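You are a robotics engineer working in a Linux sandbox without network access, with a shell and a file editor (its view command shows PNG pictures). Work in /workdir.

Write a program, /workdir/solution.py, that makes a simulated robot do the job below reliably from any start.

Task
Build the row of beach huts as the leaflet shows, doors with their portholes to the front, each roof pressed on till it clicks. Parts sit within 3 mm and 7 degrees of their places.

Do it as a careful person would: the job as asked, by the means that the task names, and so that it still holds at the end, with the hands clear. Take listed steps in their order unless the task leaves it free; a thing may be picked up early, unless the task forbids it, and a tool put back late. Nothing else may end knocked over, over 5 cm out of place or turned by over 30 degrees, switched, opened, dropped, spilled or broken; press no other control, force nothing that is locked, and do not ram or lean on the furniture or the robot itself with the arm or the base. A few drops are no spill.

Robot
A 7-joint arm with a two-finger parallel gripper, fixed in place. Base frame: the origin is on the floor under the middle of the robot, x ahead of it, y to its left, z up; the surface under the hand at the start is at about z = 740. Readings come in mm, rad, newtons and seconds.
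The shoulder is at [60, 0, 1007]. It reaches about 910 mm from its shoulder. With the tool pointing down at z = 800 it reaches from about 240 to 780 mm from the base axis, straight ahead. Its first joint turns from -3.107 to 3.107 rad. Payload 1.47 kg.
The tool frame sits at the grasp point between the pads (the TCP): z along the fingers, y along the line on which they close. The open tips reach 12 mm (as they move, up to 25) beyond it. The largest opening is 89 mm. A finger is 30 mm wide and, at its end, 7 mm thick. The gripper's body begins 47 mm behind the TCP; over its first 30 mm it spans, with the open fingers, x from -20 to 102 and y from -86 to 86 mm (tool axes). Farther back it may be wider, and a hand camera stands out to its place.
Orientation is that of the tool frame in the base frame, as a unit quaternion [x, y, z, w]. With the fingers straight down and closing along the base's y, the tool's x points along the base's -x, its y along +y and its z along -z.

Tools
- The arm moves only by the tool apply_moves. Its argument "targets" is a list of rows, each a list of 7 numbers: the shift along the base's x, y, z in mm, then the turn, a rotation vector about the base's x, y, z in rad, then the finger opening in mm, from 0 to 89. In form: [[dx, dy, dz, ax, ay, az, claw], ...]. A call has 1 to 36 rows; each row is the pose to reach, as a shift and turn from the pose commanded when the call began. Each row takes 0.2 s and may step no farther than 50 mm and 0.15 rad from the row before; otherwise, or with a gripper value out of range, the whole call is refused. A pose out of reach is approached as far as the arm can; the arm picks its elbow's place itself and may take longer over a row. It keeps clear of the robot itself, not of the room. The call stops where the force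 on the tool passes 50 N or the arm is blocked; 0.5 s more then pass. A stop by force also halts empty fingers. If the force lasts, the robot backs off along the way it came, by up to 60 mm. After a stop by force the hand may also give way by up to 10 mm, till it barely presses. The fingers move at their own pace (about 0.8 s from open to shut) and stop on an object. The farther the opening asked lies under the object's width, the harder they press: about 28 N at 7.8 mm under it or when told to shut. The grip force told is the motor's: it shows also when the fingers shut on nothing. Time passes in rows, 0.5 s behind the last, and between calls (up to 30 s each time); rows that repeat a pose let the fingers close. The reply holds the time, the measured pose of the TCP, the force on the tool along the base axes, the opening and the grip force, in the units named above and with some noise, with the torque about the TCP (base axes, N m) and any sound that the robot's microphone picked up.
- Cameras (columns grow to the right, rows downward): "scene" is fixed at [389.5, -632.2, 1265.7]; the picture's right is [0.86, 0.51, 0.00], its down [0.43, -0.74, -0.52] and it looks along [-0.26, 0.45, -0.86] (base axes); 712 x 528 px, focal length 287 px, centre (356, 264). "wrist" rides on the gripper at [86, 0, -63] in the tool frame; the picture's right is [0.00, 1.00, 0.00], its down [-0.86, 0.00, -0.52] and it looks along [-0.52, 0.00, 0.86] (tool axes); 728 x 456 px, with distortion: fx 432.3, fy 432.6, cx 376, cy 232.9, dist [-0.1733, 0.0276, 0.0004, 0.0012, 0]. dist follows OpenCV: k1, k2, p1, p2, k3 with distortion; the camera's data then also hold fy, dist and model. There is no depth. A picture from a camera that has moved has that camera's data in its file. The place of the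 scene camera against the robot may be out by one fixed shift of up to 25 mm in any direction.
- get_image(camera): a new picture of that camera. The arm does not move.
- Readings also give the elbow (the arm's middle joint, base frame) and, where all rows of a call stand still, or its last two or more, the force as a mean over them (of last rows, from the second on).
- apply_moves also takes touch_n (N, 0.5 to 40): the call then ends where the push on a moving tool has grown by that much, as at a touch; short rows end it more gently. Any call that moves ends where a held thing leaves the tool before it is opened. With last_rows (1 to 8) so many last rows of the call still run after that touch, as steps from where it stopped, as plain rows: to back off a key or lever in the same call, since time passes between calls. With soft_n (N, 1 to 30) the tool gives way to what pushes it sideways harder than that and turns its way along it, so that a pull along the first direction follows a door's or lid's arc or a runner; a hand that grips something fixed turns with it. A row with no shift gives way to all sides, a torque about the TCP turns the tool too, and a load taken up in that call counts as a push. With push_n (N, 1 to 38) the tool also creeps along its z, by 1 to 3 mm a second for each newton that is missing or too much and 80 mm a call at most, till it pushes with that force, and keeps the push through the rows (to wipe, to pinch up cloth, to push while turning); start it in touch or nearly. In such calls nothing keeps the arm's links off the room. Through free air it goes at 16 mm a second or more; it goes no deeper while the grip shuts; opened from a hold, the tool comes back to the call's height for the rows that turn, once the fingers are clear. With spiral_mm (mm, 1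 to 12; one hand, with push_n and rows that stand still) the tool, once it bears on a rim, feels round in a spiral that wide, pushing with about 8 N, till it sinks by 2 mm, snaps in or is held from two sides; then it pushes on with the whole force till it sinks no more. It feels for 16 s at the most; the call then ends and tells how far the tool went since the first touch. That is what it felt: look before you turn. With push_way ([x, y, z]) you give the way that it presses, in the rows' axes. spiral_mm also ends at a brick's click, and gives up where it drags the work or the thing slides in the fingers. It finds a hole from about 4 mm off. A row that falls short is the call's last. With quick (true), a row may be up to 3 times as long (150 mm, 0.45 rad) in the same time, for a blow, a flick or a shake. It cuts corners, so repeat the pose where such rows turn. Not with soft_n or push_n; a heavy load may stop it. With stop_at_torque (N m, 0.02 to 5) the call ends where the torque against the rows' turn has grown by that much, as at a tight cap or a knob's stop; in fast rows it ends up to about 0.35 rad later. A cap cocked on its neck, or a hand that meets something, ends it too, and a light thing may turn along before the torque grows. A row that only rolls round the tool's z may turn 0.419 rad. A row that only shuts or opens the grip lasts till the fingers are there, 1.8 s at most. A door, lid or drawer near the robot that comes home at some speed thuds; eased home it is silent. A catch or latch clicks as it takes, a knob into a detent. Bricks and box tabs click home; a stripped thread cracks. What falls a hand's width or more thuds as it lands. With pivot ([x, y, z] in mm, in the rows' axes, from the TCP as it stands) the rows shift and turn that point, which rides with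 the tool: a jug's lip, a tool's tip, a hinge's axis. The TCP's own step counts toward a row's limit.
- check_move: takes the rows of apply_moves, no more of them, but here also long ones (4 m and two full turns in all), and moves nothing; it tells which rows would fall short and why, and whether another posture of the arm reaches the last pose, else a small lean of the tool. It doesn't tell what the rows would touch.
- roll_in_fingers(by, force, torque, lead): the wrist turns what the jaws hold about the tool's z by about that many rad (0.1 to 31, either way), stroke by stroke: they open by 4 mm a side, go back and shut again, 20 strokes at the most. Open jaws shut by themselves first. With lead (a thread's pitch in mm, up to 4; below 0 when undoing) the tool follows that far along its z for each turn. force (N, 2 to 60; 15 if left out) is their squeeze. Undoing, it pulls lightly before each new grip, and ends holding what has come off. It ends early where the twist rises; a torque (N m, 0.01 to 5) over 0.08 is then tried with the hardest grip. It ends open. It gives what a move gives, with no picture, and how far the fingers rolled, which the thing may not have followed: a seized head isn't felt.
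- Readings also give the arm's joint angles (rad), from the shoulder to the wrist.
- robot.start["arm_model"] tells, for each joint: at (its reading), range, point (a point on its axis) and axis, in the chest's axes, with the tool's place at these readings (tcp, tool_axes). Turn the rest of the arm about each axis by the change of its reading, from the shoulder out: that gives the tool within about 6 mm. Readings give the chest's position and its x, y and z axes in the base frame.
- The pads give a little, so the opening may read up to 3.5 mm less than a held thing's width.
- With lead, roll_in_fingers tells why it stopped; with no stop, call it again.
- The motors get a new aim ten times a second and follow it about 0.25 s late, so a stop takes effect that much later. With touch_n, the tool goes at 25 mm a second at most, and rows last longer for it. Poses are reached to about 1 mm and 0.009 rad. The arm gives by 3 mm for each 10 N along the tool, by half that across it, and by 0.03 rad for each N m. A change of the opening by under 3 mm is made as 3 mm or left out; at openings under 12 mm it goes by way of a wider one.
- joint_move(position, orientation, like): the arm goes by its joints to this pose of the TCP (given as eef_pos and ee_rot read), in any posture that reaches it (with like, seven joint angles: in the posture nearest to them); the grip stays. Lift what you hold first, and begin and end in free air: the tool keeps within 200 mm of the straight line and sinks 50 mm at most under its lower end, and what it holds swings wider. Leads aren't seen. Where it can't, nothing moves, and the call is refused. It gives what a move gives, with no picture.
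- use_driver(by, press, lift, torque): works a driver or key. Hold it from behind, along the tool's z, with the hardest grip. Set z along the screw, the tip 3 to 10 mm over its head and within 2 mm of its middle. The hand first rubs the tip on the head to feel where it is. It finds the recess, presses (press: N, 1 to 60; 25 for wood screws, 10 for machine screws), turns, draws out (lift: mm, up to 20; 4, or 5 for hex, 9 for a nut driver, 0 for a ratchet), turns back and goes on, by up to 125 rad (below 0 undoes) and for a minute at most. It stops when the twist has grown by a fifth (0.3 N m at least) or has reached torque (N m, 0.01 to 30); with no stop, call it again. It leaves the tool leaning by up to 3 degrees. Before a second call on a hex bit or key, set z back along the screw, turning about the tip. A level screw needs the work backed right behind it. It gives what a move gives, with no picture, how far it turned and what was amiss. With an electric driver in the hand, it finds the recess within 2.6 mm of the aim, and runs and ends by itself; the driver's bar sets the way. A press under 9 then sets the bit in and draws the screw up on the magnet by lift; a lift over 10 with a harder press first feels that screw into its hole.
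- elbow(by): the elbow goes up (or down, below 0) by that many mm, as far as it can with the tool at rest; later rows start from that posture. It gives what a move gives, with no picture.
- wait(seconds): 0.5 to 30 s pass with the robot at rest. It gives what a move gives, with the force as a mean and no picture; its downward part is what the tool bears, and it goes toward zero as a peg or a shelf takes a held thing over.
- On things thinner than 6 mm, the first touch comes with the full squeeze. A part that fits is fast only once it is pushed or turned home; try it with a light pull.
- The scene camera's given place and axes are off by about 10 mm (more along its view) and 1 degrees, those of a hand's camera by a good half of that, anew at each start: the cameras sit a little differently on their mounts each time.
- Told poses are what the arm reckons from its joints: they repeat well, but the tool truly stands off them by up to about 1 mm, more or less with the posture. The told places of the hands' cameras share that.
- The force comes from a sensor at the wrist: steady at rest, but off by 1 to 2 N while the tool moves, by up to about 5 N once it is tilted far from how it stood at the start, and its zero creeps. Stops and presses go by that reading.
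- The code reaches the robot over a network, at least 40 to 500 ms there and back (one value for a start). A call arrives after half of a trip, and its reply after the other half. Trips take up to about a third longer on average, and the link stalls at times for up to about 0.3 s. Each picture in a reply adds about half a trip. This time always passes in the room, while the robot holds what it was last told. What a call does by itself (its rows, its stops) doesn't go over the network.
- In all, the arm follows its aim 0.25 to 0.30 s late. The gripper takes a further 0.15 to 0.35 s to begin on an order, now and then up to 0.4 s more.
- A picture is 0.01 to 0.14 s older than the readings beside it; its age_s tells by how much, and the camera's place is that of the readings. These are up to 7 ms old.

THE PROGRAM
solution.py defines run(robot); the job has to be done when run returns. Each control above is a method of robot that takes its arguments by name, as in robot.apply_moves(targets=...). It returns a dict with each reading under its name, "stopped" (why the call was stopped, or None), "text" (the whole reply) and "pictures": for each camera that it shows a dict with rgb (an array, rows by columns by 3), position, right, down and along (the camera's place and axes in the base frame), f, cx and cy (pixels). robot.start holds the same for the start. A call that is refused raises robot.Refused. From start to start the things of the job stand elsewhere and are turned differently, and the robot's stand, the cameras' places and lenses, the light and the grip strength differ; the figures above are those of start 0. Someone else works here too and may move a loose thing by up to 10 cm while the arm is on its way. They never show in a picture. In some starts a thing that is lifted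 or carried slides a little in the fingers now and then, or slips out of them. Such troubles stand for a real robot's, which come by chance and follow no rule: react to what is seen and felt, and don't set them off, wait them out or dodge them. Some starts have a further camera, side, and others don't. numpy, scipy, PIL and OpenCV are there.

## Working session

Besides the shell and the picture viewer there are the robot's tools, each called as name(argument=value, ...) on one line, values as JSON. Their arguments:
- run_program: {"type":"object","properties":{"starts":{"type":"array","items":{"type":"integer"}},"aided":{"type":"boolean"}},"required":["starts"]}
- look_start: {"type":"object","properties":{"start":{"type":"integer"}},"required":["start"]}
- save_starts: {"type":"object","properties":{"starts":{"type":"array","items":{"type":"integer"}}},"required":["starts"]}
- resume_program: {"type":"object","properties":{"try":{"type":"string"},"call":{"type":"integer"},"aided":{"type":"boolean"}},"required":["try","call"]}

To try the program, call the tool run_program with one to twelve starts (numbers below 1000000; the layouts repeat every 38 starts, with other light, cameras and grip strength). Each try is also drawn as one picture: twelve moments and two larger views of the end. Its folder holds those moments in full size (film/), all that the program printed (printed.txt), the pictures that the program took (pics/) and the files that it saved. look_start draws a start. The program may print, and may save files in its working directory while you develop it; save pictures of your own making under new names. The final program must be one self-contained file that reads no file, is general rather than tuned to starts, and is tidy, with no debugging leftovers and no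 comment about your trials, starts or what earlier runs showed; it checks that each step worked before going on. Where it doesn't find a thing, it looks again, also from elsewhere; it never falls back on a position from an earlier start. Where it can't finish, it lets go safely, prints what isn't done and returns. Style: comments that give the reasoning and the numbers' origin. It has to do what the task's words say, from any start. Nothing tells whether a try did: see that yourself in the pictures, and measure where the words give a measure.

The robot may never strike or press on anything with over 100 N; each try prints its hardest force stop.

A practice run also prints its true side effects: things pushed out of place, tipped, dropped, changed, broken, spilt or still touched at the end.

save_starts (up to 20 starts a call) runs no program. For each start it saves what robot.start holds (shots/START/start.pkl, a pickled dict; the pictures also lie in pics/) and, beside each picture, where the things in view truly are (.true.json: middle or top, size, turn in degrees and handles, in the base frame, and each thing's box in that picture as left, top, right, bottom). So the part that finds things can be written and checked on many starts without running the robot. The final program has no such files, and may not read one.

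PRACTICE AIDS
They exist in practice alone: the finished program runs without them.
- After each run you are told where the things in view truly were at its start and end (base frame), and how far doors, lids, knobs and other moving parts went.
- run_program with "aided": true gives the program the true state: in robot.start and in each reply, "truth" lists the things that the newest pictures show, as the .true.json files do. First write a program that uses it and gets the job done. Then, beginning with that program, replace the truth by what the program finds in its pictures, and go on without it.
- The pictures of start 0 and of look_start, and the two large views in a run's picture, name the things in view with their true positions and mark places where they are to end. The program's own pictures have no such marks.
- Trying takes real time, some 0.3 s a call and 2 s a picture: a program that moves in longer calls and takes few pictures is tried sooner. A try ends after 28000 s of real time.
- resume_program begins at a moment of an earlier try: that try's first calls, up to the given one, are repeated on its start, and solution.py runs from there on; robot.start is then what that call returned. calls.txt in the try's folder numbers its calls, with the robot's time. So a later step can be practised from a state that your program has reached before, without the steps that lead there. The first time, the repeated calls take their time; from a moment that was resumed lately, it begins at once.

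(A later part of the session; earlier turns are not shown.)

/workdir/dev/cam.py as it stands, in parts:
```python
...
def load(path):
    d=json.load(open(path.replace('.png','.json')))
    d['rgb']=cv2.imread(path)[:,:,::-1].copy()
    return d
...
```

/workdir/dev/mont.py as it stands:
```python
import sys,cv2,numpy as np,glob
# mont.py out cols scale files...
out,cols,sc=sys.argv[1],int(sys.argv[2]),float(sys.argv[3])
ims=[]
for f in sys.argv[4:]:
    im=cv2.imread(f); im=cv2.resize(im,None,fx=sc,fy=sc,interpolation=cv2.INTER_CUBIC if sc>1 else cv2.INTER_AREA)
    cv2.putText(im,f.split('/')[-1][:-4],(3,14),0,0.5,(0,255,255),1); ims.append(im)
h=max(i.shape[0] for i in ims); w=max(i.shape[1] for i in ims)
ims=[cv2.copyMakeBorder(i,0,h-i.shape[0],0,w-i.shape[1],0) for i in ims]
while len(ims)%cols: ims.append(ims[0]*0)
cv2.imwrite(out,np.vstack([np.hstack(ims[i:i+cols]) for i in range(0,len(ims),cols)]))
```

run_program(starts=[1])

```text
start 1: the program ran to its end; ended at 53 s after 42 calls; force stops 0; side effects: none; picture: runs/005_start1/film.png
truly, at the start (base frame, mm): model beach middle [520.0, -429.0, 756.0], turned -135.0 degrees; red beach hut middle [646.0, -225.0, 774.0], turned -140.0 degrees; yellow hut door middle [329.0, -583.0, 775.0], turned -135.0 degrees; finial middle [93.0, -685.0, 760.0], turned 128.0 degrees; yellow beach hut middle [726.0, -46.0, 774.0], turned -140.0 degrees; blue hut door middle [371.0, -626.0, 775.0], turned -135.0 degrees; finial middle [190.0, -585.0, 768.0], turned -51.0 degrees; green beach hut middle [591.0, -158.0, 774.0], turned -140.0 degrees; red hut door middle [279.0, -633.0, 775.0], turned -135.0 degrees; finial middle [257.0, -607.0, 768.0], turned 85.0 degrees; blue beach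 hut middle [659.0, -102.0, 774.0], turned -140.0 degrees; green hut door middle [322.0, -675.0, 775.0], turned -135.0 degrees; finial middle [247.0, -677.0, 768.0], turned 156.0 degrees; rowing boat middle [229.0, -456.0, 759.0], turned -178.0 degrees; gull post middle [145.0, -503.0, 768.0], turned 58.0 degrees; parasol middle [42.0, -652.0, 771.0], turned 51.0 degrees
truly, at the end (base frame, mm): model beach middle [520.0, -429.0, 756.0], turned -135.0 degrees; red beach hut middle [646.0, -225.0, 774.0], turned -140.0 degrees; yellow hut door middle [329.0, -583.0, 775.0], turned -135.0 degrees; finial middle [93.0, -685.0, 760.0], turned 128.0 degrees; yellow beach hut middle [726.0, -46.0, 774.0], turned -140.0 degrees; blue hut door middle [371.0, -626.0, 775.0], turned -135.0 degrees; finial middle [190.0, -585.0, 768.0], turned -51.0 degrees; green beach hut middle [591.0, -158.0, 774.0], turned -140.0 degrees; red hut door middle [279.0, -633.0, 775.0], turned -135.0 degrees; finial middle [257.0, -607.0, 768.0], turned 85.0 degrees; blue beach hut middle [659.0, -102.0, 774.0], turned -140.0 degrees; green hut door middle [322.0, -675.0, 775.0], turned -135.0 degrees; finial middle [247.0, -677.0, 768.0], turned 156.0 degrees; rowing boat middle [229.0, -456.0, 759.0], turned -178.0 degrees; gull post middle [145.0, -503.0, 768.0], turned 58.0 degrees; parasol middle [42.0, -652.0, 771.0], turned 51.0 degrees
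] [-0.119, 1.358, -1.733, 0.677, 1.555, 2.234, 3.053]
look [520.7600951  -74.29134099 910.22755533] err [-0.8 -0.5  0.3] None [] [0.848, 1.726, -1.892, 1.93, 1.641, 1.777, 2.976]
look [ 483.38622233 -139.0247875   910.22755533] err [ 1.4  0.2 -0.1] None [] [0.815, 1.695, -1.878, 1.963, 1.702, 1.808, 2.227]
look [ 688.79547369 -176.64696552  959.23893962] err [-49.5  21.3  -0.7] None [] [0.079, 1.447, -1.745, 0.785, 1.632, 2.032, 3.058]
look [609.09610447 -81.66495592 901.42135624] err [ -0.6 -10.5  -0.1] None [] [0.569, 1.55, -1.792, 1.45, 1.592, 1.7, 3.06]
look [ 558.57864376 -190.          901.42135624] err [-0.2 -0.6  0.5] None [] [0.625, 1.555, -1.77, 1.676, 1.742, 1.641, 2.112]
look [ 513.5838056  -422.5838056  1019.84161502] err [ 37.   87.9 -20.8] None [] [-0.44, 1.335, -1.604, 0.367, 1.503, 2.07, 2.84]
look [ 506.36038969 -316.36038969  915.88457268] err [ 0.  -0.  -0.1] None [] [0.11, 1.508, -1.747, 1.325, 1.546, 1.777, 2.704]
look [ 406.36038969 -416.36038969  915.88457268] err [1.1 0.7 0.5] None [] [-0.099, 1.513, -1.754, 1.349, 1.545, 1.782, 2.466]
look [ 260.0514361  -514.0514361   914.25584753] err [-0.7 -0.1 -0.6] None [] [-0.337, 1.506, -1.745, 1.428, 1.587, 1.709, 2.166]
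look [ 325.29834938 -579.29834938  924.90862405] err [-16.1  14.9  13.3] None [] [-0.85, 1.452, -1.669, 0.478, 1.466, 1.923, 2.567]
look [ 345.9320855  -486.97337135  914.25584753] err [ 1.1 -2.6 -1.6] None [] [-0.361, 1.503, -1.742, 1.339, 1.536, 1.721, 3.063]
look [ 226.38253775 -451.46642239  908.90862405] err [0.7 0.5 0.1] None [] [-0.461, 1.55, -1.677, 1.241, 1.241, 2.065, 2.374]
look [ 229.         -346.72610635  889.22755533] err [-0.7  0.3 -0.1] None [] [0.133, 1.688, -1.801, 2.218, 1.6, 1.696, 2.649]
look [ 142.38253775 -498.46642239  919.90862405] err [-0.2 -0.5  0.2] None [] [-0.684, 1.529, -1.677, 1.112, 1.201, 2.037, 2.279]
look [  27.63518223 -404.5192247   898.55752194] err [ 1.   0.3 -0.3] None [] [-0.197, 1.431, -1.794, 2.283, 1.648, 1.716, 1.372]
look [ 221.60444431 -370.31721037  898.55752194] err [-2.5 -0.3 -0.1] None [] [0.145, 1.695, -1.81, 2.293, 1.539, 1.504, 3.061]
look [ 146.60444431 -537.31721037  898.55752194] err [3.8 6.3 0.3] None [] [-0.438, 1.606, -1.773, 1.733, 1.595, 1.454, 3.058]
look [  70.         -664.06708556  939.89644059] err [13.5 41.8 10. ] None [] [-1.136, 1.484, -1.789, 0.726, 1.607, 1.909, 3.058]
look [ 193.83058231 -563.83058231 1009.84770675] err [-93.9 -46.1 -39.6] None [] [-1.271, 1.408, -1.784, 0.326, 1.597, 2.035, 2.965]
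```

```bash
cd /workdir; F=($(ls runs/005_start1/pics/*wrist.png | tail -n +2)); echo ${#F[@]}; python3 dev/mont.py v/a.png 3 0.9 ${F[@]:0:9};  python3 dev/mont.py v/b.png 3 0.9 ${F[@]:9:12}; head -8 runs/005_start1/printed.txt
```

```text
21
look [ 634.79547369 -211.64696552  989.23893962] err [-66.8 -17.5  30.1] None [] [-0.176, 1.288, -1.588, 0.593, 1.422, 2.19, 3.063]
look [ 591. -158.  930.] err [-16.5 -65.6  79.2] None [] [-0.119, 1.358, -1.733, 0.677, 1.555, 2.234, 3.053]
look [520.7600951  -74.29134099 910.22755533] err [-0.8 -0.5  0.3] None [] [0.848, 1.726, -1.892, 1.93, 1.641, 1.777, 2.976]
look [ 483.38622233 -139.0247875   910.22755533] err [ 1.4  0.2 -0.1] None [] [0.815, 1.695, -1.878, 1.963, 1.702, 1.808, 2.227]
look [ 688.79547369 -176.64696552  959.23893962] err [-49.5  21.3  -0.7] None [] [0.079, 1.447, -1.745, 0.785, 1.632, 2.032, 3.058]
look [609.09610447 -81.66495592 901.42135624] err [ -0.6 -10.5  -0.1] None [] [0.569, 1.55, -1.792, 1.45, 1.592, 1.7, 3.06]
look [ 558.57864376 -190.          901.42135624] err [-0.2 -0.6  0.5] None [] [0.625, 1.555, -1.77, 1.676, 1.742, 1.641, 2.112]
look [ 513.5838056  -422.5838056  1019.84161502] err [ 37.   87.9 -20.8] None [] [-0.44, 1.335, -1.604, 0.367, 1.503, 2.07, 2.84]
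```

View /workdir/v/a.png

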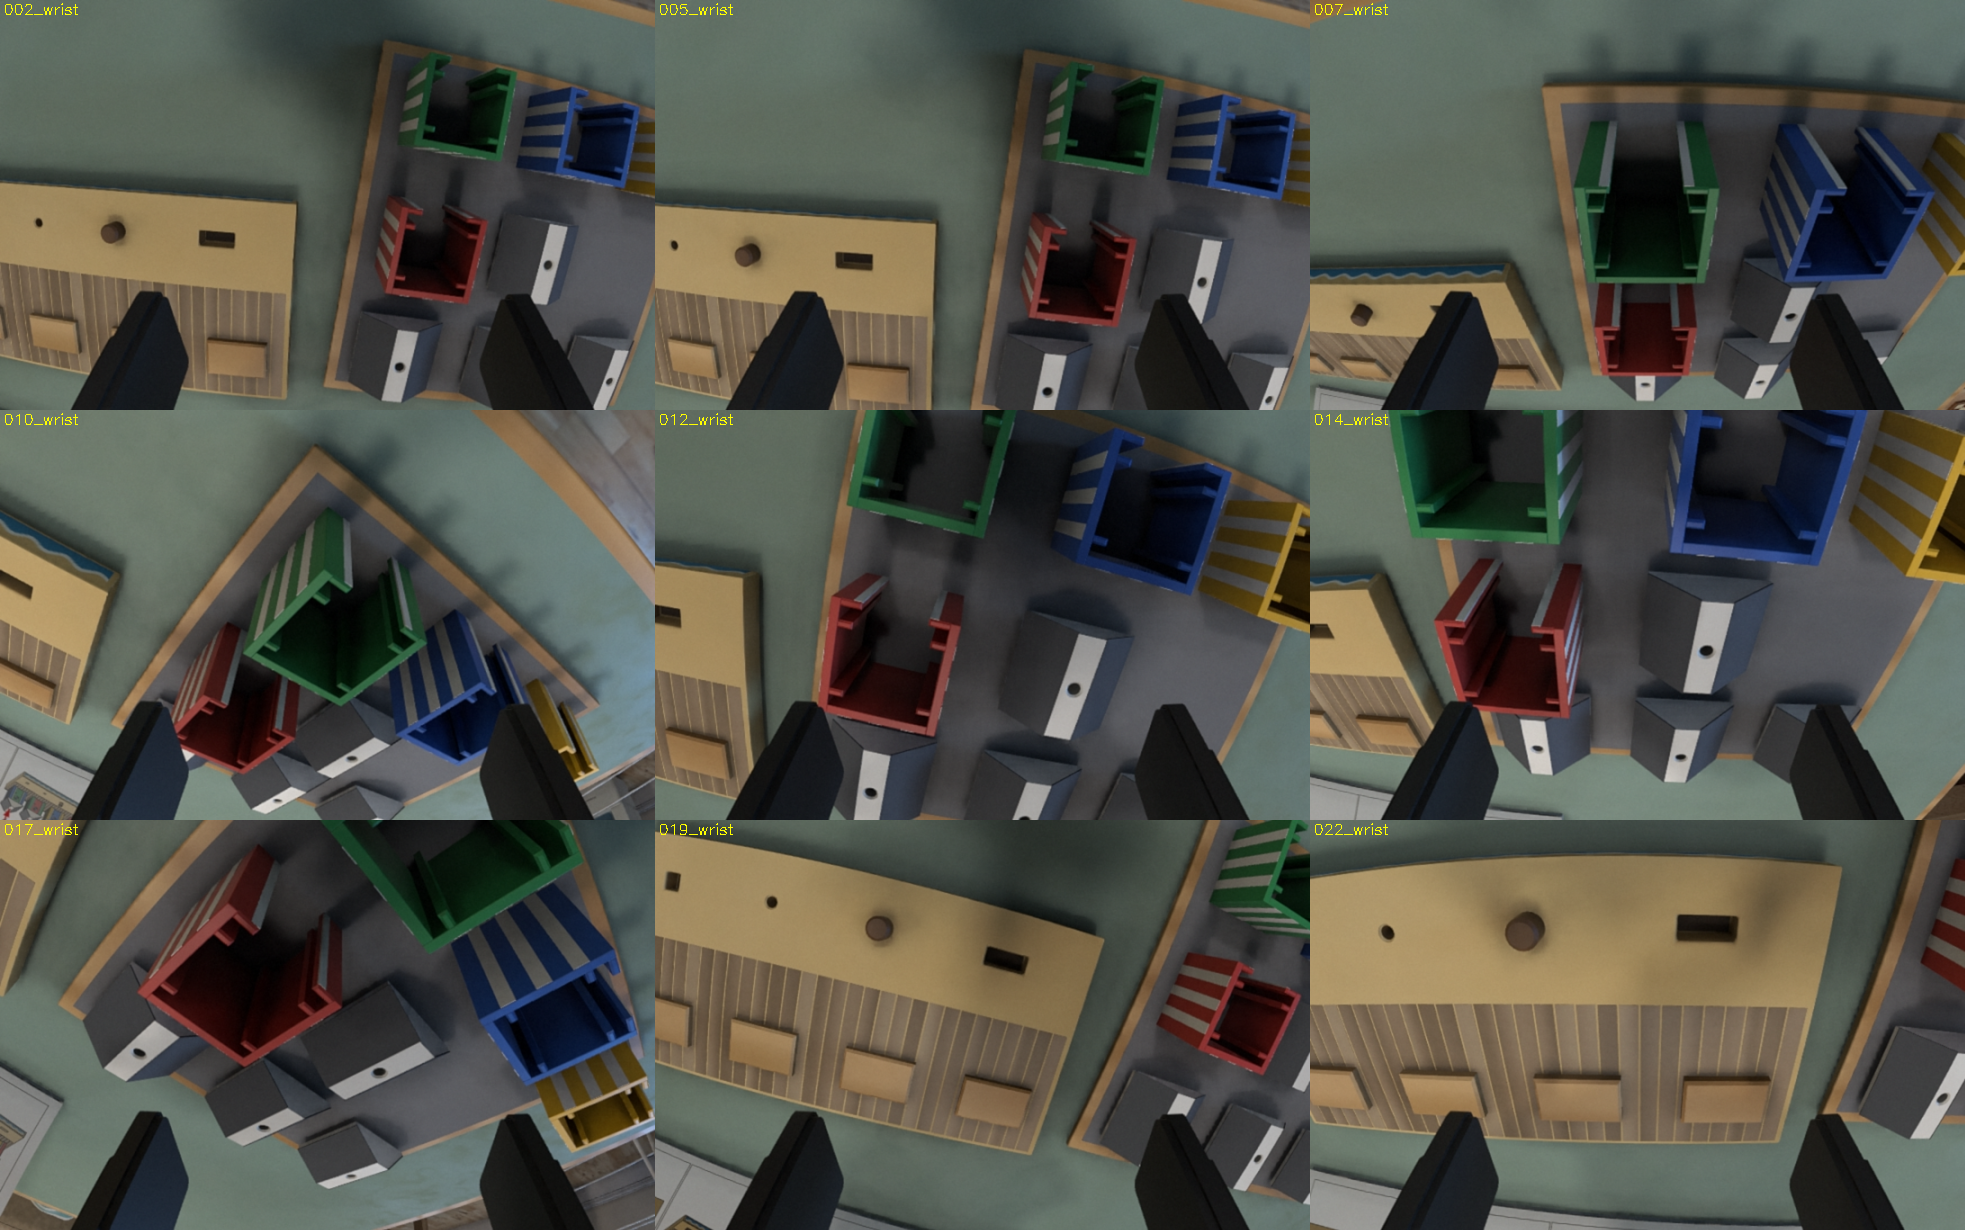

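View /workdir/v/b.png

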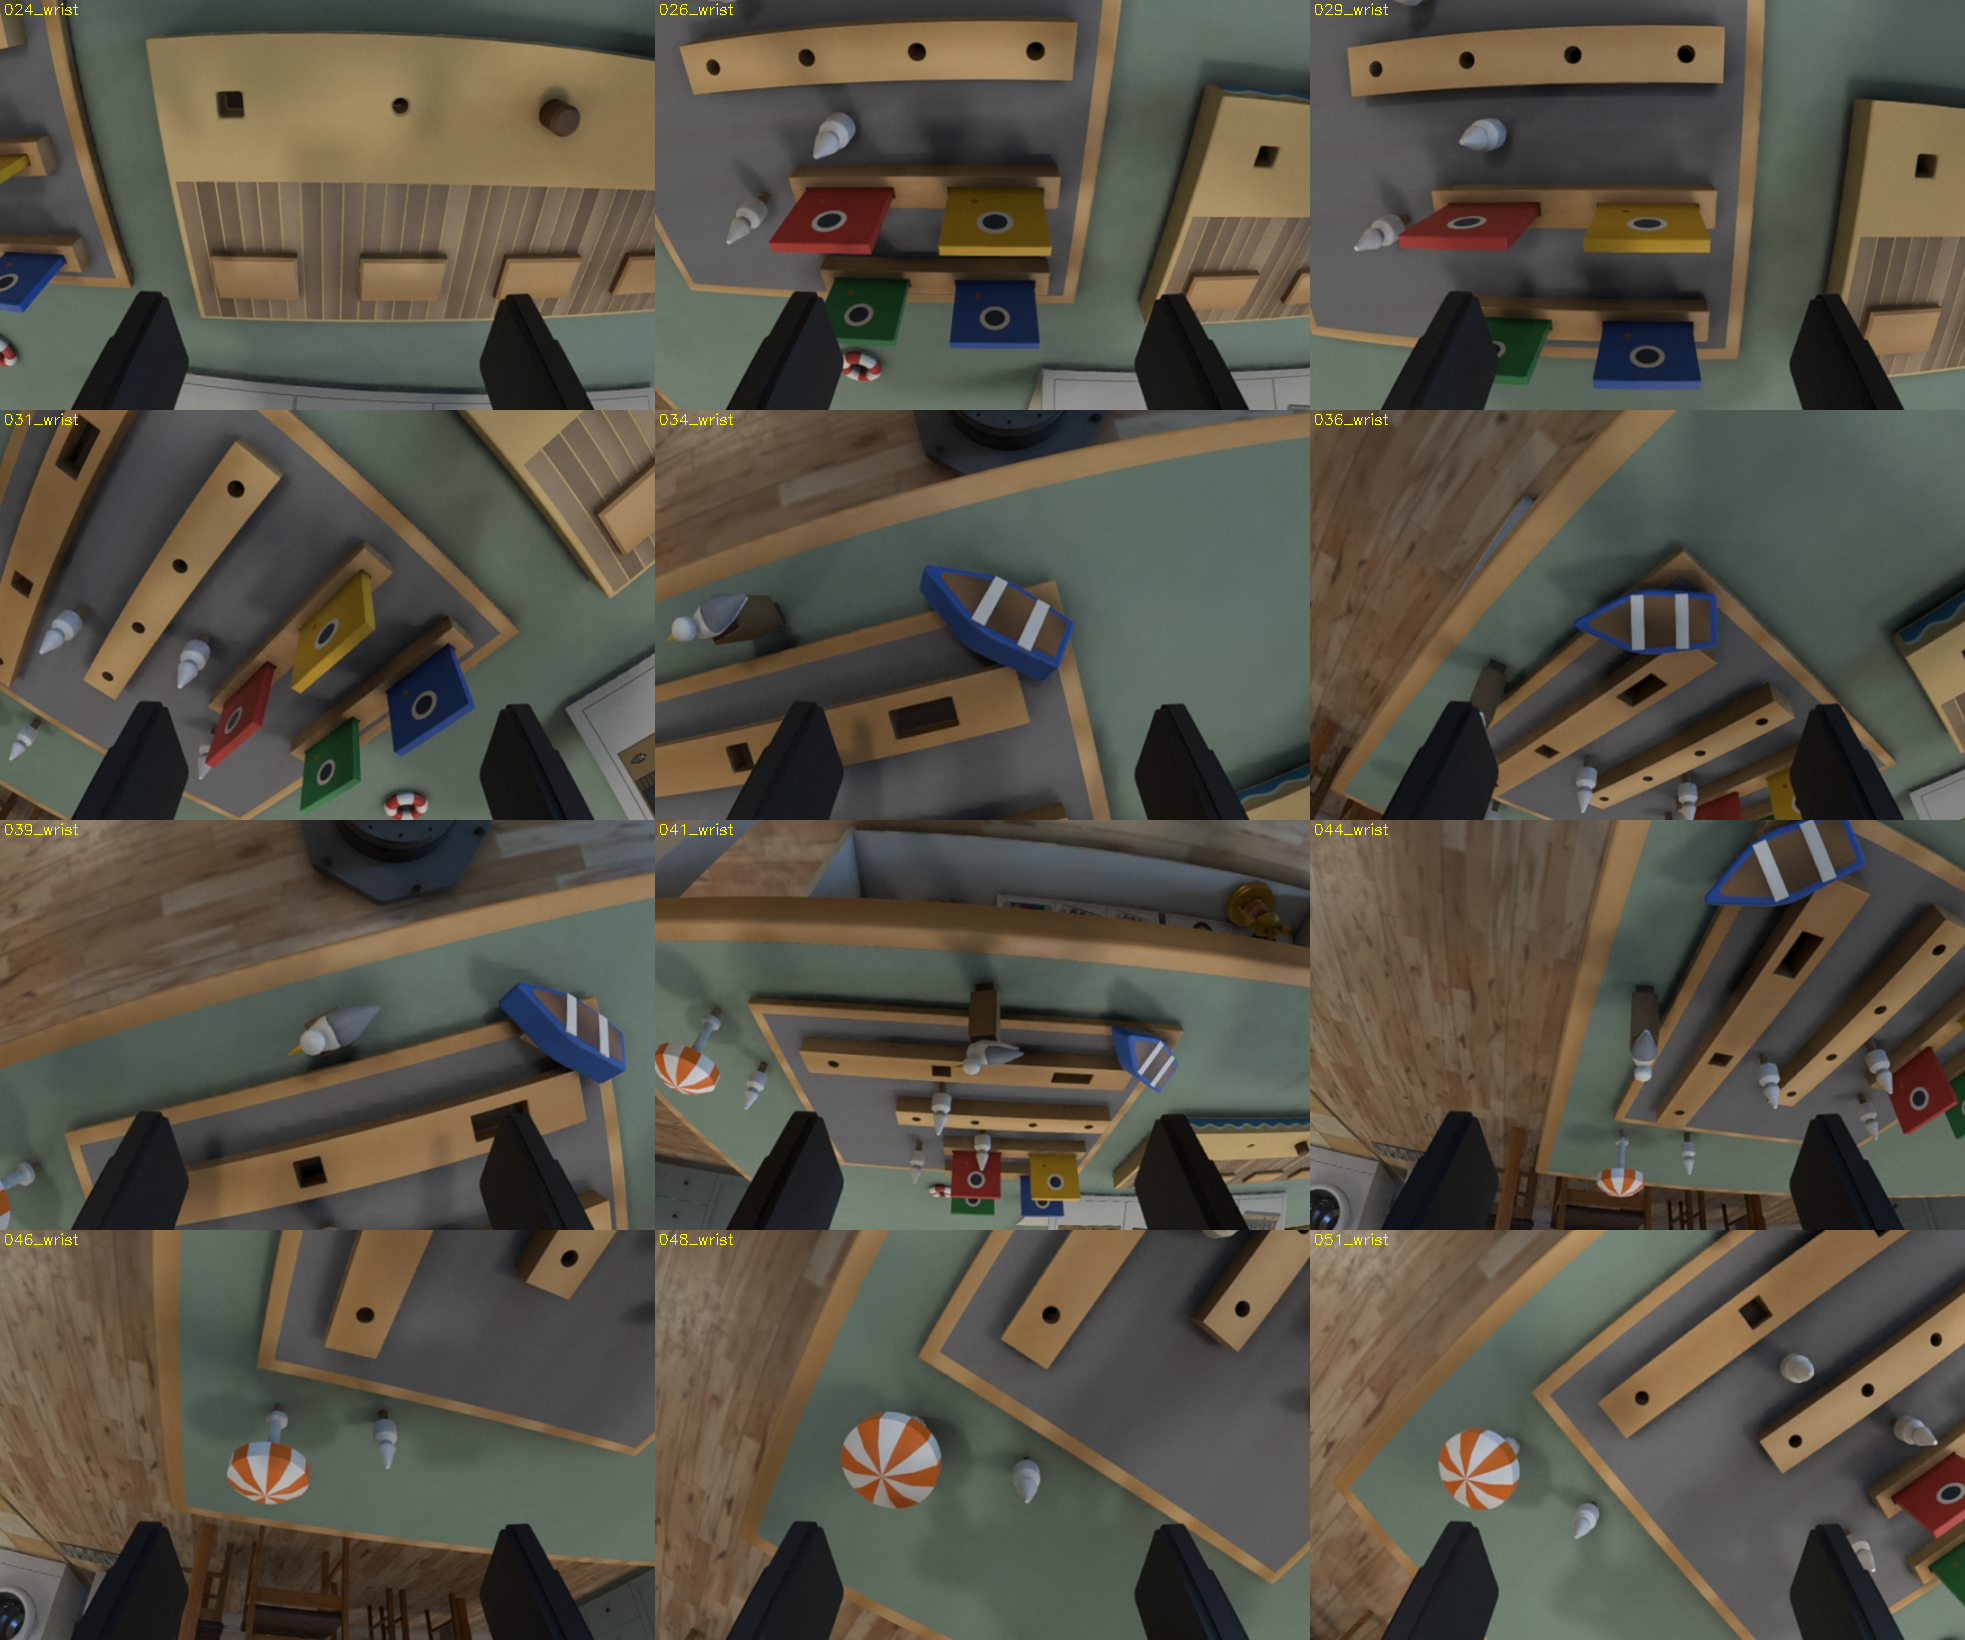

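```bash
cd /workdir
cat > /tmp/t.py <<'E'
import pickle,numpy as np
from scipy.spatial.transform import Rotation as Rot
np.set_printoptions(precision=2,suppress=True,linewidth=200)
for s in range(0,38,3):
    d=pickle.load(open(f'shots/{s}/start.pkl','rb'))
    w=d['pictures']['wrist']; R=Rot.from_quat(d['ee_rot']).as_matrix()
    m=d['arm_model']
    # back to zero config
    P=np.array(m['point']);A=np.array(m['axis']);tcp=np.array(m['tcp'])
    for i in range(7):
        Q=Rot.from_rotvec(-A[i]*m['at'][i]).as_matrix()
        P[i+1:]=(P[i+1:]-P[i])@Q.T+P[i];A[i+1:]=A[i+1:]@Q.T;tcp=Q@(tcp-P[i])+P[i]
    print(s,R.T@(w['position']-d['eef_pos']),R.T@w['along']*100,R.T@w['right']*100,w['f'],w['cx'],w['cy'],w['dist'][:2],w['rgb'].shape,tcp,np.array(m['tcp'])+d['chest position']-d['eef_pos'])
print(P,A)
E
python3 /tmp/t.py; python3 dev/mont.py v/a.png 3 0.9 shots/{0,13,17,25,28,32}/pics/000_scene.png
```

```text
0 [ 86.5   0.7 -63.1] [-51.8    0.03  85.53] [  0.02 100.     0.  ] 432.3 376.0 232.9 [-0.17  0.03] (456, 728, 3) [-40.97   0.03 882.26] [ 0.2  0.1 -0.1]
3 [ 87.    0.4 -63.4] [-51.74  -0.15  85.58] [  0.   100.     0.16] 432.3 376.0 232.9 [-0.17  0.03] (456, 728, 3) [-41.     0.12 882.36] [-0.1  0.1 -0.1]
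6 [ 86.6  -0.6 -63.1] [-51.68  -0.08  85.61] [ -0.01 100.     0.08] 432.3 376.0 232.9 [-0.17  0.03] (456, 728, 3) [-41.27   0.02 882.33] [0.2 0.  0. ]
9 [ 86.9  -0.5 -63.4] [-51.58   0.07  85.67] [  0.02 100.    -0.07] 432.3 376.0 232.9 [-0.17  0.03] (456, 728, 3) [-40.86  -0.01 882.31] [ 0.1 -0.4 -0.1]
12 [ 87.   -0.3 -63.2] [-51.72   0.07  85.59] [  0.07 100.    -0.04] 432.3 376.0 232.9 [-0.17  0.03] (456, 728, 3) [-41.05  -0.09 882.35] [-0.2  0.  -0.3]
15 [ 85.8   -0.73 -63.5 ] [-51.71  -0.25  85.59] [ -0.24 100.     0.15] 432.3 376.0 232.9 [-0.17  0.03] (456, 728, 3) [-41.04   0.03 882.4 ] [-0.1  0.   0.3]
18 [ 86.6   -0.77 -63.3 ] [-51.77   0.23  85.55] [  0.24 100.    -0.13] 432.3 376.0 232.9 [-0.17  0.03] (456, 728, 3) [-40.95   0.03 882.36] [ 0.   0.1 -0.1]
21 [ 86.9   -0.47 -63.5 ] [-51.74   0.07  85.57] [  0.1  100.    -0.03] 432.3 376.0 232.9 [-0.17  0.03] (456, 728, 3) [-41.08  -0.07 882.22] [-0.1  0.  -0.1]
24 [ 86.4   0.9 -63.7] [-51.76   0.14  85.56] [ -0.02 100.    -0.17] 432.3 376.0 232.9 [-0.17  0.03] (456, 728, 3) [-41.08  -0.06 882.35] [0.1 0.  0.3]
27 [ 85.9  -0.8 -63.5] [-51.7    0.09  85.61] [  0.01 100.    -0.09] 432.3 376.0 232.9 [-0.17  0.03] (456, 728, 3) [-41.07  -0.01 882.23] [-0.1  0.1  0. ]
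30 [ 85.43  -0.27 -63.53] [-51.68   0.06  85.61] [  0.1  100.    -0.01] 432.3 376.0 232.9 [-0.17  0.03] (456, 728, 3) [-41.06  -0.01 882.31] [-0.2 -0.   0. ]
33 [ 85.6   0.4 -63.6] [-51.71  -0.01  85.59] [  0.03 100.     0.03] 432.3 376.0 232.9 [-0.17  0.03] (456, 728, 3) [-40.96   0.04 882.24] [ 0.  -0.3  0. ]
36 [ 86.8   0.5 -63.5] [-51.78   0.05  85.55] [  0.07 100.    -0.01] 432.3 376.0 232.9 [-0.17  0.03] (456, 728, 3) [-41.09  -0.01 882.43] [ 0.  -0.1  0.1]
[[ 60.     0.     0.  ]
 [ 60.     0.     0.  ]
 [ 60.04   0.01 292.97]
 [112.48   0.02 293.02]
 [ 34.94  -0.01 635.58]
 [ 34.94  -0.01 635.58]
 [-41.01   0.   732.63]] [[ 0.  0.  1.]
 [ 0.  1.  0.]
 [ 0. -0.  1.]
 [-0.  1.  0.]
 [-0. -0.  1.]
 [-0.  1.  0.]
 [ 0. -0.  1.]]
```

```bash
cd /workdir; cat > dev/lib0.py <<'E'
import numpy as np, cv2, math, pickle, time
from scipy.spatial.transform import Rotation as Rot
np.set_printoptions(precision=2,suppress=True,linewidth=200)
CAM_AT=np.array([86.4,0,-63.4]); 
CAM_AX=Rot.from_matrix(np.array([[0,1,0],[-0.856,0,-0.517],[-0.517,0,0.856]]).T).as_matrix()  # cols right, down, along in tool
def down(yaw):
    c,s=math.cos(yaw),math.sin(yaw)
    return np.array([[-c,-s,0],[-s,c,0],[0,0,-1.]])
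def rot(v): return Rot.from_rotvec(v).as_matrix()
class Kin:
    def __init__(s,start):
        m=start['arm_model']; c=np.array(start['chest position'])
        s.at=np.array(m['at']); s.P=np.array(m['point'])+c; s.A=np.array(m['axis']); s.A/=np.linalg.norm(s.A,axis=1)[:,None]
        s.tcp=np.array(m['tcp'])+c; s.R=Rot.from_matrix(np.array(m['tool_axes']).T).as_matrix(); s.lo,s.hi=np.array(m['range']).T
        s.K=np.array([np.cross(np.eye(3),a) for a in s.A]); s.K2=s.K@s.K
    def fk(s,q):
        n=len(q); R=np.tile(np.eye(3),(n,1,1)); t=np.zeros((n,3)); P=[];A=[]
        for i in range(7):
            p=R@s.P[i]+t; P.append(p); A.append(R@s.A[i]); d=(q[:,i]-s.at[i])[:,None,None]
            R=R@(np.eye(3)+np.sin(d)*s.K[i]+(1-np.cos(d))*s.K2[i]); t=p-R@s.P[i]
        return R@s.tcp+t,R@s.R,np.stack(P,1),np.stack(A,1)
    def ik(s,p,R):
        tw=np.array([0,.3,-.3,.6,-.6,.9,-.9]); n=len(tw)
        b=math.atan2(p[1],p[0]-60); q=np.tile([b,.4,0,1.3,0,1.3,0],(n,1)); q[:,2]=tw; q[:,0]-=tw*.6
        fr=[0,1,3,4,5,6]
        for it in range(40):
            x,Q,P,A=s.fk(q)
            e=np.c_[(p-x)/300,Rot.from_matrix(R@Q.transpose(0,2,1)).as_rotvec()]
            J=np.concatenate([np.cross(A,x[:,None]-P)/300,A],2).transpose(0,2,1)[:,:,fr]
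            dq=np.linalg.solve(J.transpose(0,2,1)@J+1e-3*np.eye(6),(J.transpose(0,2,1)@e[:,:,None]))[:,:,0]
            q[:,fr]+=dq/np.maximum(1,np.abs(dq).max(1)/.5)[:,None]
            q[:,3]=np.clip(q[:,3],0.3,3)
        q=(q+np.pi)%(2*np.pi)-np.pi
        mar=np.minimum(q-s.lo,s.hi-q).min(1)
        cost=np.abs(tw)+10*np.maximum(0,.25-mar)+1e3*(mar<0.02)+1e3*(np.linalg.norm(e,axis=1)>2e-3)+.3*np.abs(q[:,4])
        i=np.argmin(cost)
        return q[i] if cost[i]<100 else None
class Arm:
    def __init__(s,robot):
        s.r=robot; s.take(robot.start); s.claw=89.; s.kin=Kin(robot.start); s.log=[]
    def take(s,r):
        s.last=r; s.p=np.array(r['eef_pos'],float); s.R=Rot.from_quat(r['ee_rot']).as_matrix(); return r
    def goto(s,p=None,R=None,claw=None,step=40,rstep=0.13,**kw):
        p=s.p if p is None else np.array(p,float); R=s.R if R is None else R
        if claw is not None: s.claw=claw
        d=p-s.p; rv=Rot.from_matrix(R@s.R.T).as_rotvec()
        n=max(1,int(math.ceil(max(np.linalg.norm(d)/step,np.linalg.norm(rv)/rstep))))
        m=min(n,36)
        rows=[[*(d*i/n),*(rv*i/n),s.claw] for i in range(1,m+1)]
        r=s.take(s.r.apply_moves(targets=[[float(x) for x in q] for q in rows],**kw))
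        if n>m and not r['stopped']: return s.goto(p,R,claw,step,rstep,**kw)
        return r
    def jump(s,p,R,safe=960):
        p=np.array(p,float); q=s.kin.ik(p,R)
        if q is None: print('no ik',p); return False
        if s.p[2]<safe-5: s.goto([s.p[0],s.p[1],safe])
        u=p.copy(); u[2]=max(p[2],safe); q2=s.kin.ik(u,R)
        if q2 is None or abs(q2[6]-q[6])>1: q2=q
        try: s.take(s.r.joint_move(position=u.tolist(),orientation=Rot.from_matrix(R).as_quat().tolist(),like=q2.tolist()))
        except s.r.Refused as e: print('refused',e); return False
        a=np.array(s.last['joint angles'])
        s.goto(p,R); print('jump',q,a-q2,np.array(s.last['joint angles'])-q,s.p-p,s.last['clock']); return True
    def snap(s,cam='wrist',tag=''):
        r=s.r.get_image(camera=cam); s.log.append(dict(tag=tag,cam=cam,pic=r['pictures'][cam],read={k:v for k,v in r.items() if k not in('pictures',)},last={k:v for k,v in s.last.items() if k!='pictures'})); return r
    def save(s): pickle.dump(s.log,open('log.pkl','wb'))
    def view(s,p,az,el,dist,tag=''):
        p=np.array(p,float); az=math.radians(az); el=math.radians(el)
        h=np.array([math.cos(az),math.sin(az),0]); a=h*math.cos(el)-np.array([0,0,math.sin(el)]); r=np.array([-h[1],h[0],0])
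        R=np.array([r,np.cross(a,r),a]).T@CAM_AX.T
        if s.jump(p-a*dist-R@CAM_AT,R): s.snap(tag=tag)
E
cat dev/lib0.py > solution.py; cat >> solution.py <<'E'
def run(robot):
    A=Arm(robot)
    # gripper in front of the scene camera
    c=robot.start['pictures']['scene']; o=np.array(c['position']); a=np.array(c['along'])
    print(o,a)
    p=o+a*330+[0,0,-20]
    for yaw in (0,45,90,135,180,225,270):
        if A.jump(p,down(math.radians(yaw)+math.atan2(a[1],a[0]))): A.snap('scene',f'y{yaw}')
    A.jump([420,-250,950],down(math.radians(100)))
    for w in (89,70,55,40,25,14,6,0):
        A.goto(claw=w); A.take(robot.wait(seconds=1)); A.snap('wrist',f'w{w}'); print(w,A.last['gripper_width'],A.last['grip_force'])
    A.save()
E
```

```text
(no output)
```

run_program(starts=[6])

```text
start 6: the program ran to its end; ended at 55 s after 47 calls; force stops 0; side effects: none; picture: runs/006_start6/film.png
truly, at the start (base frame, mm): model beach middle [495.0, -430.0, 756.0], turned -136.0 degrees; red beach hut middle [606.0, -203.0, 774.0], turned -134.0 degrees; yellow hut door middle [293.0, -548.0, 775.0], turned -135.0 degrees; finial middle [139.0, -718.0, 760.0], turned -12.0 degrees; yellow beach hut middle [666.0, -16.0, 774.0], turned -134.0 degrees; blue hut door middle [336.0, -591.0, 775.0], turned -135.0 degrees; finial middle [226.0, -523.0, 770.0], turned -135.0 degrees; green beach hut middle [543.0, -142.0, 774.0], turned -134.0 degrees; red hut door middle [244.0, -598.0, 775.0], turned -135.0 degrees; finial middle [216.0, -567.0, 768.0], turned 84.0 degrees; blue beach hut middle [604.0, -79.0, 774.0], turned -134.0 degrees; green hut door middle [286.0, -640.0, 775.0], turned -135.0 degrees; finial middle [163.0, -587.0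, 770.0], turned -135.0 degrees; rowing boat middle [119.0, -439.0, 751.0], turned -111.0 degrees; gull post middle [316.0, -702.0, 768.0], turned -20.0 degrees; parasol middle [55.0, -512.0, 770.0], turned 6.0 degrees
truly, at the end (base frame, mm): model beach middle [495.0, -430.0, 756.0], turned -136.0 degrees; red beach hut middle [606.0, -203.0, 774.0], turned -134.0 degrees; yellow hut door middle [293.0, -548.0, 775.0], turned -135.0 degrees; yellow beach hut middle [666.0, -16.0, 774.0], turned -134.0 degrees; blue hut door middle [336.0, -591.0, 775.0], turned -135.0 degrees; green beach hut middle [543.0, -142.0, 774.0], turned -134.0 degrees; red hut door middle [244.0, -598.0, 775.0], turned -135.0 degrees; blue beach hut middle [604.0, -79.0, 774.0], turned -134.0 degrees; green hut door middle [286.0, -640.0, 775.0], turned -135.0 degrees; rowing boat middle [119.0, -439.0, 751.0], turned -111.0 degrees; gull post middle [316.0, -702.0, 768.0], turned -20.0 degrees; parasol middle [55.0, -512.0, 770.0], turned 6.0 degrees; lifebuoy middle [95.0, -644.0, 753.0], turned -30.0 degrees; hut roof middle [667.0, -140.0, 762.0], turned -134.0 degrees; hut roof middle [769.0, -139.0, 762.0], turned -43.0 degrees; hut roof middle [718.0, -205.0, 762.0], turned 143.0 degrees
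[ 400.2  469.2 1274.2] [ 0.   -0.77 -0.64]
jump [ 0.56 -0.25  0.    2.09  0.    1.31 -1.01] [-0.06 -0.    0.05  0.    0.01 -0.   -0.01] [-0.06  0.    0.05  0.    0.01 -0.   -0.01] [ 0.02  0.81 -0.3 ] 5.0
jump [ 0.56 -0.25  0.    2.09  0.    1.31 -1.8 ] [ 0.02 -0.   -0.02  0.   -0.01 -0.    0.01] [ 0.02  0.   -0.02 -0.   -0.    0.    0.  ] [0.62 0.21 0.2 ] 7.8
jump [ 0.56 -0.25  0.    2.09  0.    1.31 -2.58] [ 0.04  0.   -0.03 -0.   -0.01  0.    0.01] [ 0.04  0.   -0.03 -0.   -0.01  0.    0.01] [0.12 0.21 0.3 ] 10.6
jump [-0.13 -0.32  0.6   2.08  0.18  1.32  2.75] [-0.01 -0.01  0.01  0.    0.   -0.   -0.01] [-0.01 -0.    0.01 -0.    0.01  0.01 -0.01] [-0.68 -0.09 -0.3 ] 18.4
jump [ 0.56 -0.25  0.    2.09  0.    1.31  2.13] [-0.03 -0.    0.02  0.    0.01 -0.   -0.01] [-0.03  0.    0.02 -0.    0.01 -0.   -0.01] [ 0.72 -0.19  0.8 ] 21.1
jump [ 0.56 -0.25  0.    2.09  0.    1.31  1.34] [ 0.04  0.   -0.04 -0.   -0.01 -0.    0.01] [ 0.04  0.   -0.04 -0.   -0.01 -0.    0.01] [-0.08  0.11 -0.3 ] 23.8
jump [ 0.56 -0.25  0.    2.09  0.    1.31  0.56] [ 0.02  0.   -0.02 -0.   -0.   -0.    0.  ] [ 0.02  0.   -0.02 -0.   -0.   -0.    0.  ] [-0.08  0.01 -0.3 ] 26.5
jump [-0.61 -0.08  0.    2.19  0.    1.04  0.79] [ 0.04 -0.   -0.04  0.   -0.01 -0.    0.  ] [ 0.04  0.   -0.04 -0.   -0.    0.    0.01] [ 0.2 -0.5  0.4] 31.3
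89 88.8 0.1
70 70.0 0.1
55 54.8 0.1
40 40.0 0.0
25 24.8 0.0
14 14.0 0.1
6 6.0 0.0
0 0.0 22.3
```

```bash
cd /workdir; ls runs; ls runs/006*/; cat runs/006*/printed.txt | head -12; python3 dev/mont.py v/a.png 3 0.9 $(ls runs/006*/pics/*scene.png | tail -n +2)
```

```text
002_start1
004_start1
005_start1
006_start6
calls.txt
film
film.png
log.pkl
pics
printed.txt
solution.py
[ 400.2  469.2 1274.2] [ 0.   -0.77 -0.64]
jump [ 0.56 -0.25  0.    2.09  0.    1.31 -1.01] [-0.06 -0.    0.05  0.    0.01 -0.   -0.01] [-0.06  0.    0.05  0.    0.01 -0.   -0.01] [ 0.02  0.81 -0.3 ] 5.0
jump [ 0.56 -0.25  0.    2.09  0.    1.31 -1.8 ] [ 0.02 -0.   -0.02  0.   -0.01 -0.    0.01] [ 0.02  0.   -0.02 -0.   -0.    0.    0.  ] [0.62 0.21 0.2 ] 7.8
jump [ 0.56 -0.25  0.    2.09  0.    1.31 -2.58] [ 0.04  0.   -0.03 -0.   -0.01  0.    0.01] [ 0.04  0.   -0.03 -0.   -0.01  0.    0.01] [0.12 0.21 0.3 ] 10.6
jump [-0.13 -0.32  0.6   2.08  0.18  1.32  2.75] [-0.01 -0.01  0.01  0.    0.   -0.   -0.01] [-0.01 -0.    0.01 -0.    0.01  0.01 -0.01] [-0.68 -0.09 -0.3 ] 18.4
jump [ 0.56 -0.25  0.    2.09  0.    1.31  2.13] [-0.03 -0.    0.02  0.    0.01 -0.   -0.01] [-0.03  0.    0.02 -0.    0.01 -0.   -0.01] [ 0.72 -0.19  0.8 ] 21.1
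jump [ 0.56 -0.25  0.    2.09  0.    1.31  1.34] [ 0.04  0.   -0.04 -0.   -0.01 -0.    0.01] [ 0.04  0.   -0.04 -0.   -0.01 -0.    0.01] [-0.08  0.11 -0.3 ] 23.8
jump [ 0.56 -0.25  0.    2.09  0.    1.31  0.56] [ 0.02  0.   -0.02 -0.   -0.   -0.    0.  ] [ 0.02  0.   -0.02 -0.   -0.   -0.    0.  ] [-0.08  0.01 -0.3 ] 26.5
jump [-0.61 -0.08  0.    2.19  0.    1.04  0.79] [ 0.04 -0.   -0.04  0.   -0.01 -0.    0.  ] [ 0.04  0.   -0.04 -0.   -0.    0.    0.01] [ 0.2 -0.5  0.4] 31.3
89 88.8 0.1
70 70.0 0.1
55 54.8 0.1
```

```bash
cd /workdir; cat > /tmp/t.py <<'E'
import pickle,numpy as np,cv2
from scipy.spatial.transform import Rotation as Rot
np.set_printoptions(precision=2,suppress=True,linewidth=200)
L=pickle.load(open('runs/006_start6/log.pkl','rb'))
ims=[]
for e in L[:7]:
    im=e['pic']['rgb'][0:330,190:520,::-1]; ims.append(cv2.resize(im,None,fx=1.5,fy=1.5,interpolation=cv2.INTER_CUBIC))
ims.append(ims[0]*0)
cv2.imwrite('v/a.png',np.vstack([np.hstack(ims[:4]),np.hstack(ims[4:])]))
ims=[]
for e in L[7:]:
    r=e['read']; w=e['pic'];R=Rot.from_quat(r['ee_rot']).as_matrix()
    print(r['eef_pos'],r['ee_rot'],w['position'],R.T@(w['position']-r['eef_pos']),w['along']*1e3,w['right']*1e3, r['gripper_width'])
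    ims.append(np.clip((w['rgb'][256:,:,::-1]/255.)**0.5*255,0,255).astype(np.uint8))
cv2.imwrite('v/b.png',np.hstack([np.vstack(ims[:4]),np.vstack(ims[4:])]))
print(L[-1]['read']['text'])
E
python3 /tmp/t.py
```

```text
Traceback (most recent call last):
  File "/tmp/t.py", line 12, in <module>
    r=e['read']; w=e['pic'];R=Rot.from_quat(r['ee_rot']).as_matrix()
                                            ~^^^^^^^^^^
KeyError: 'ee_rot'
```

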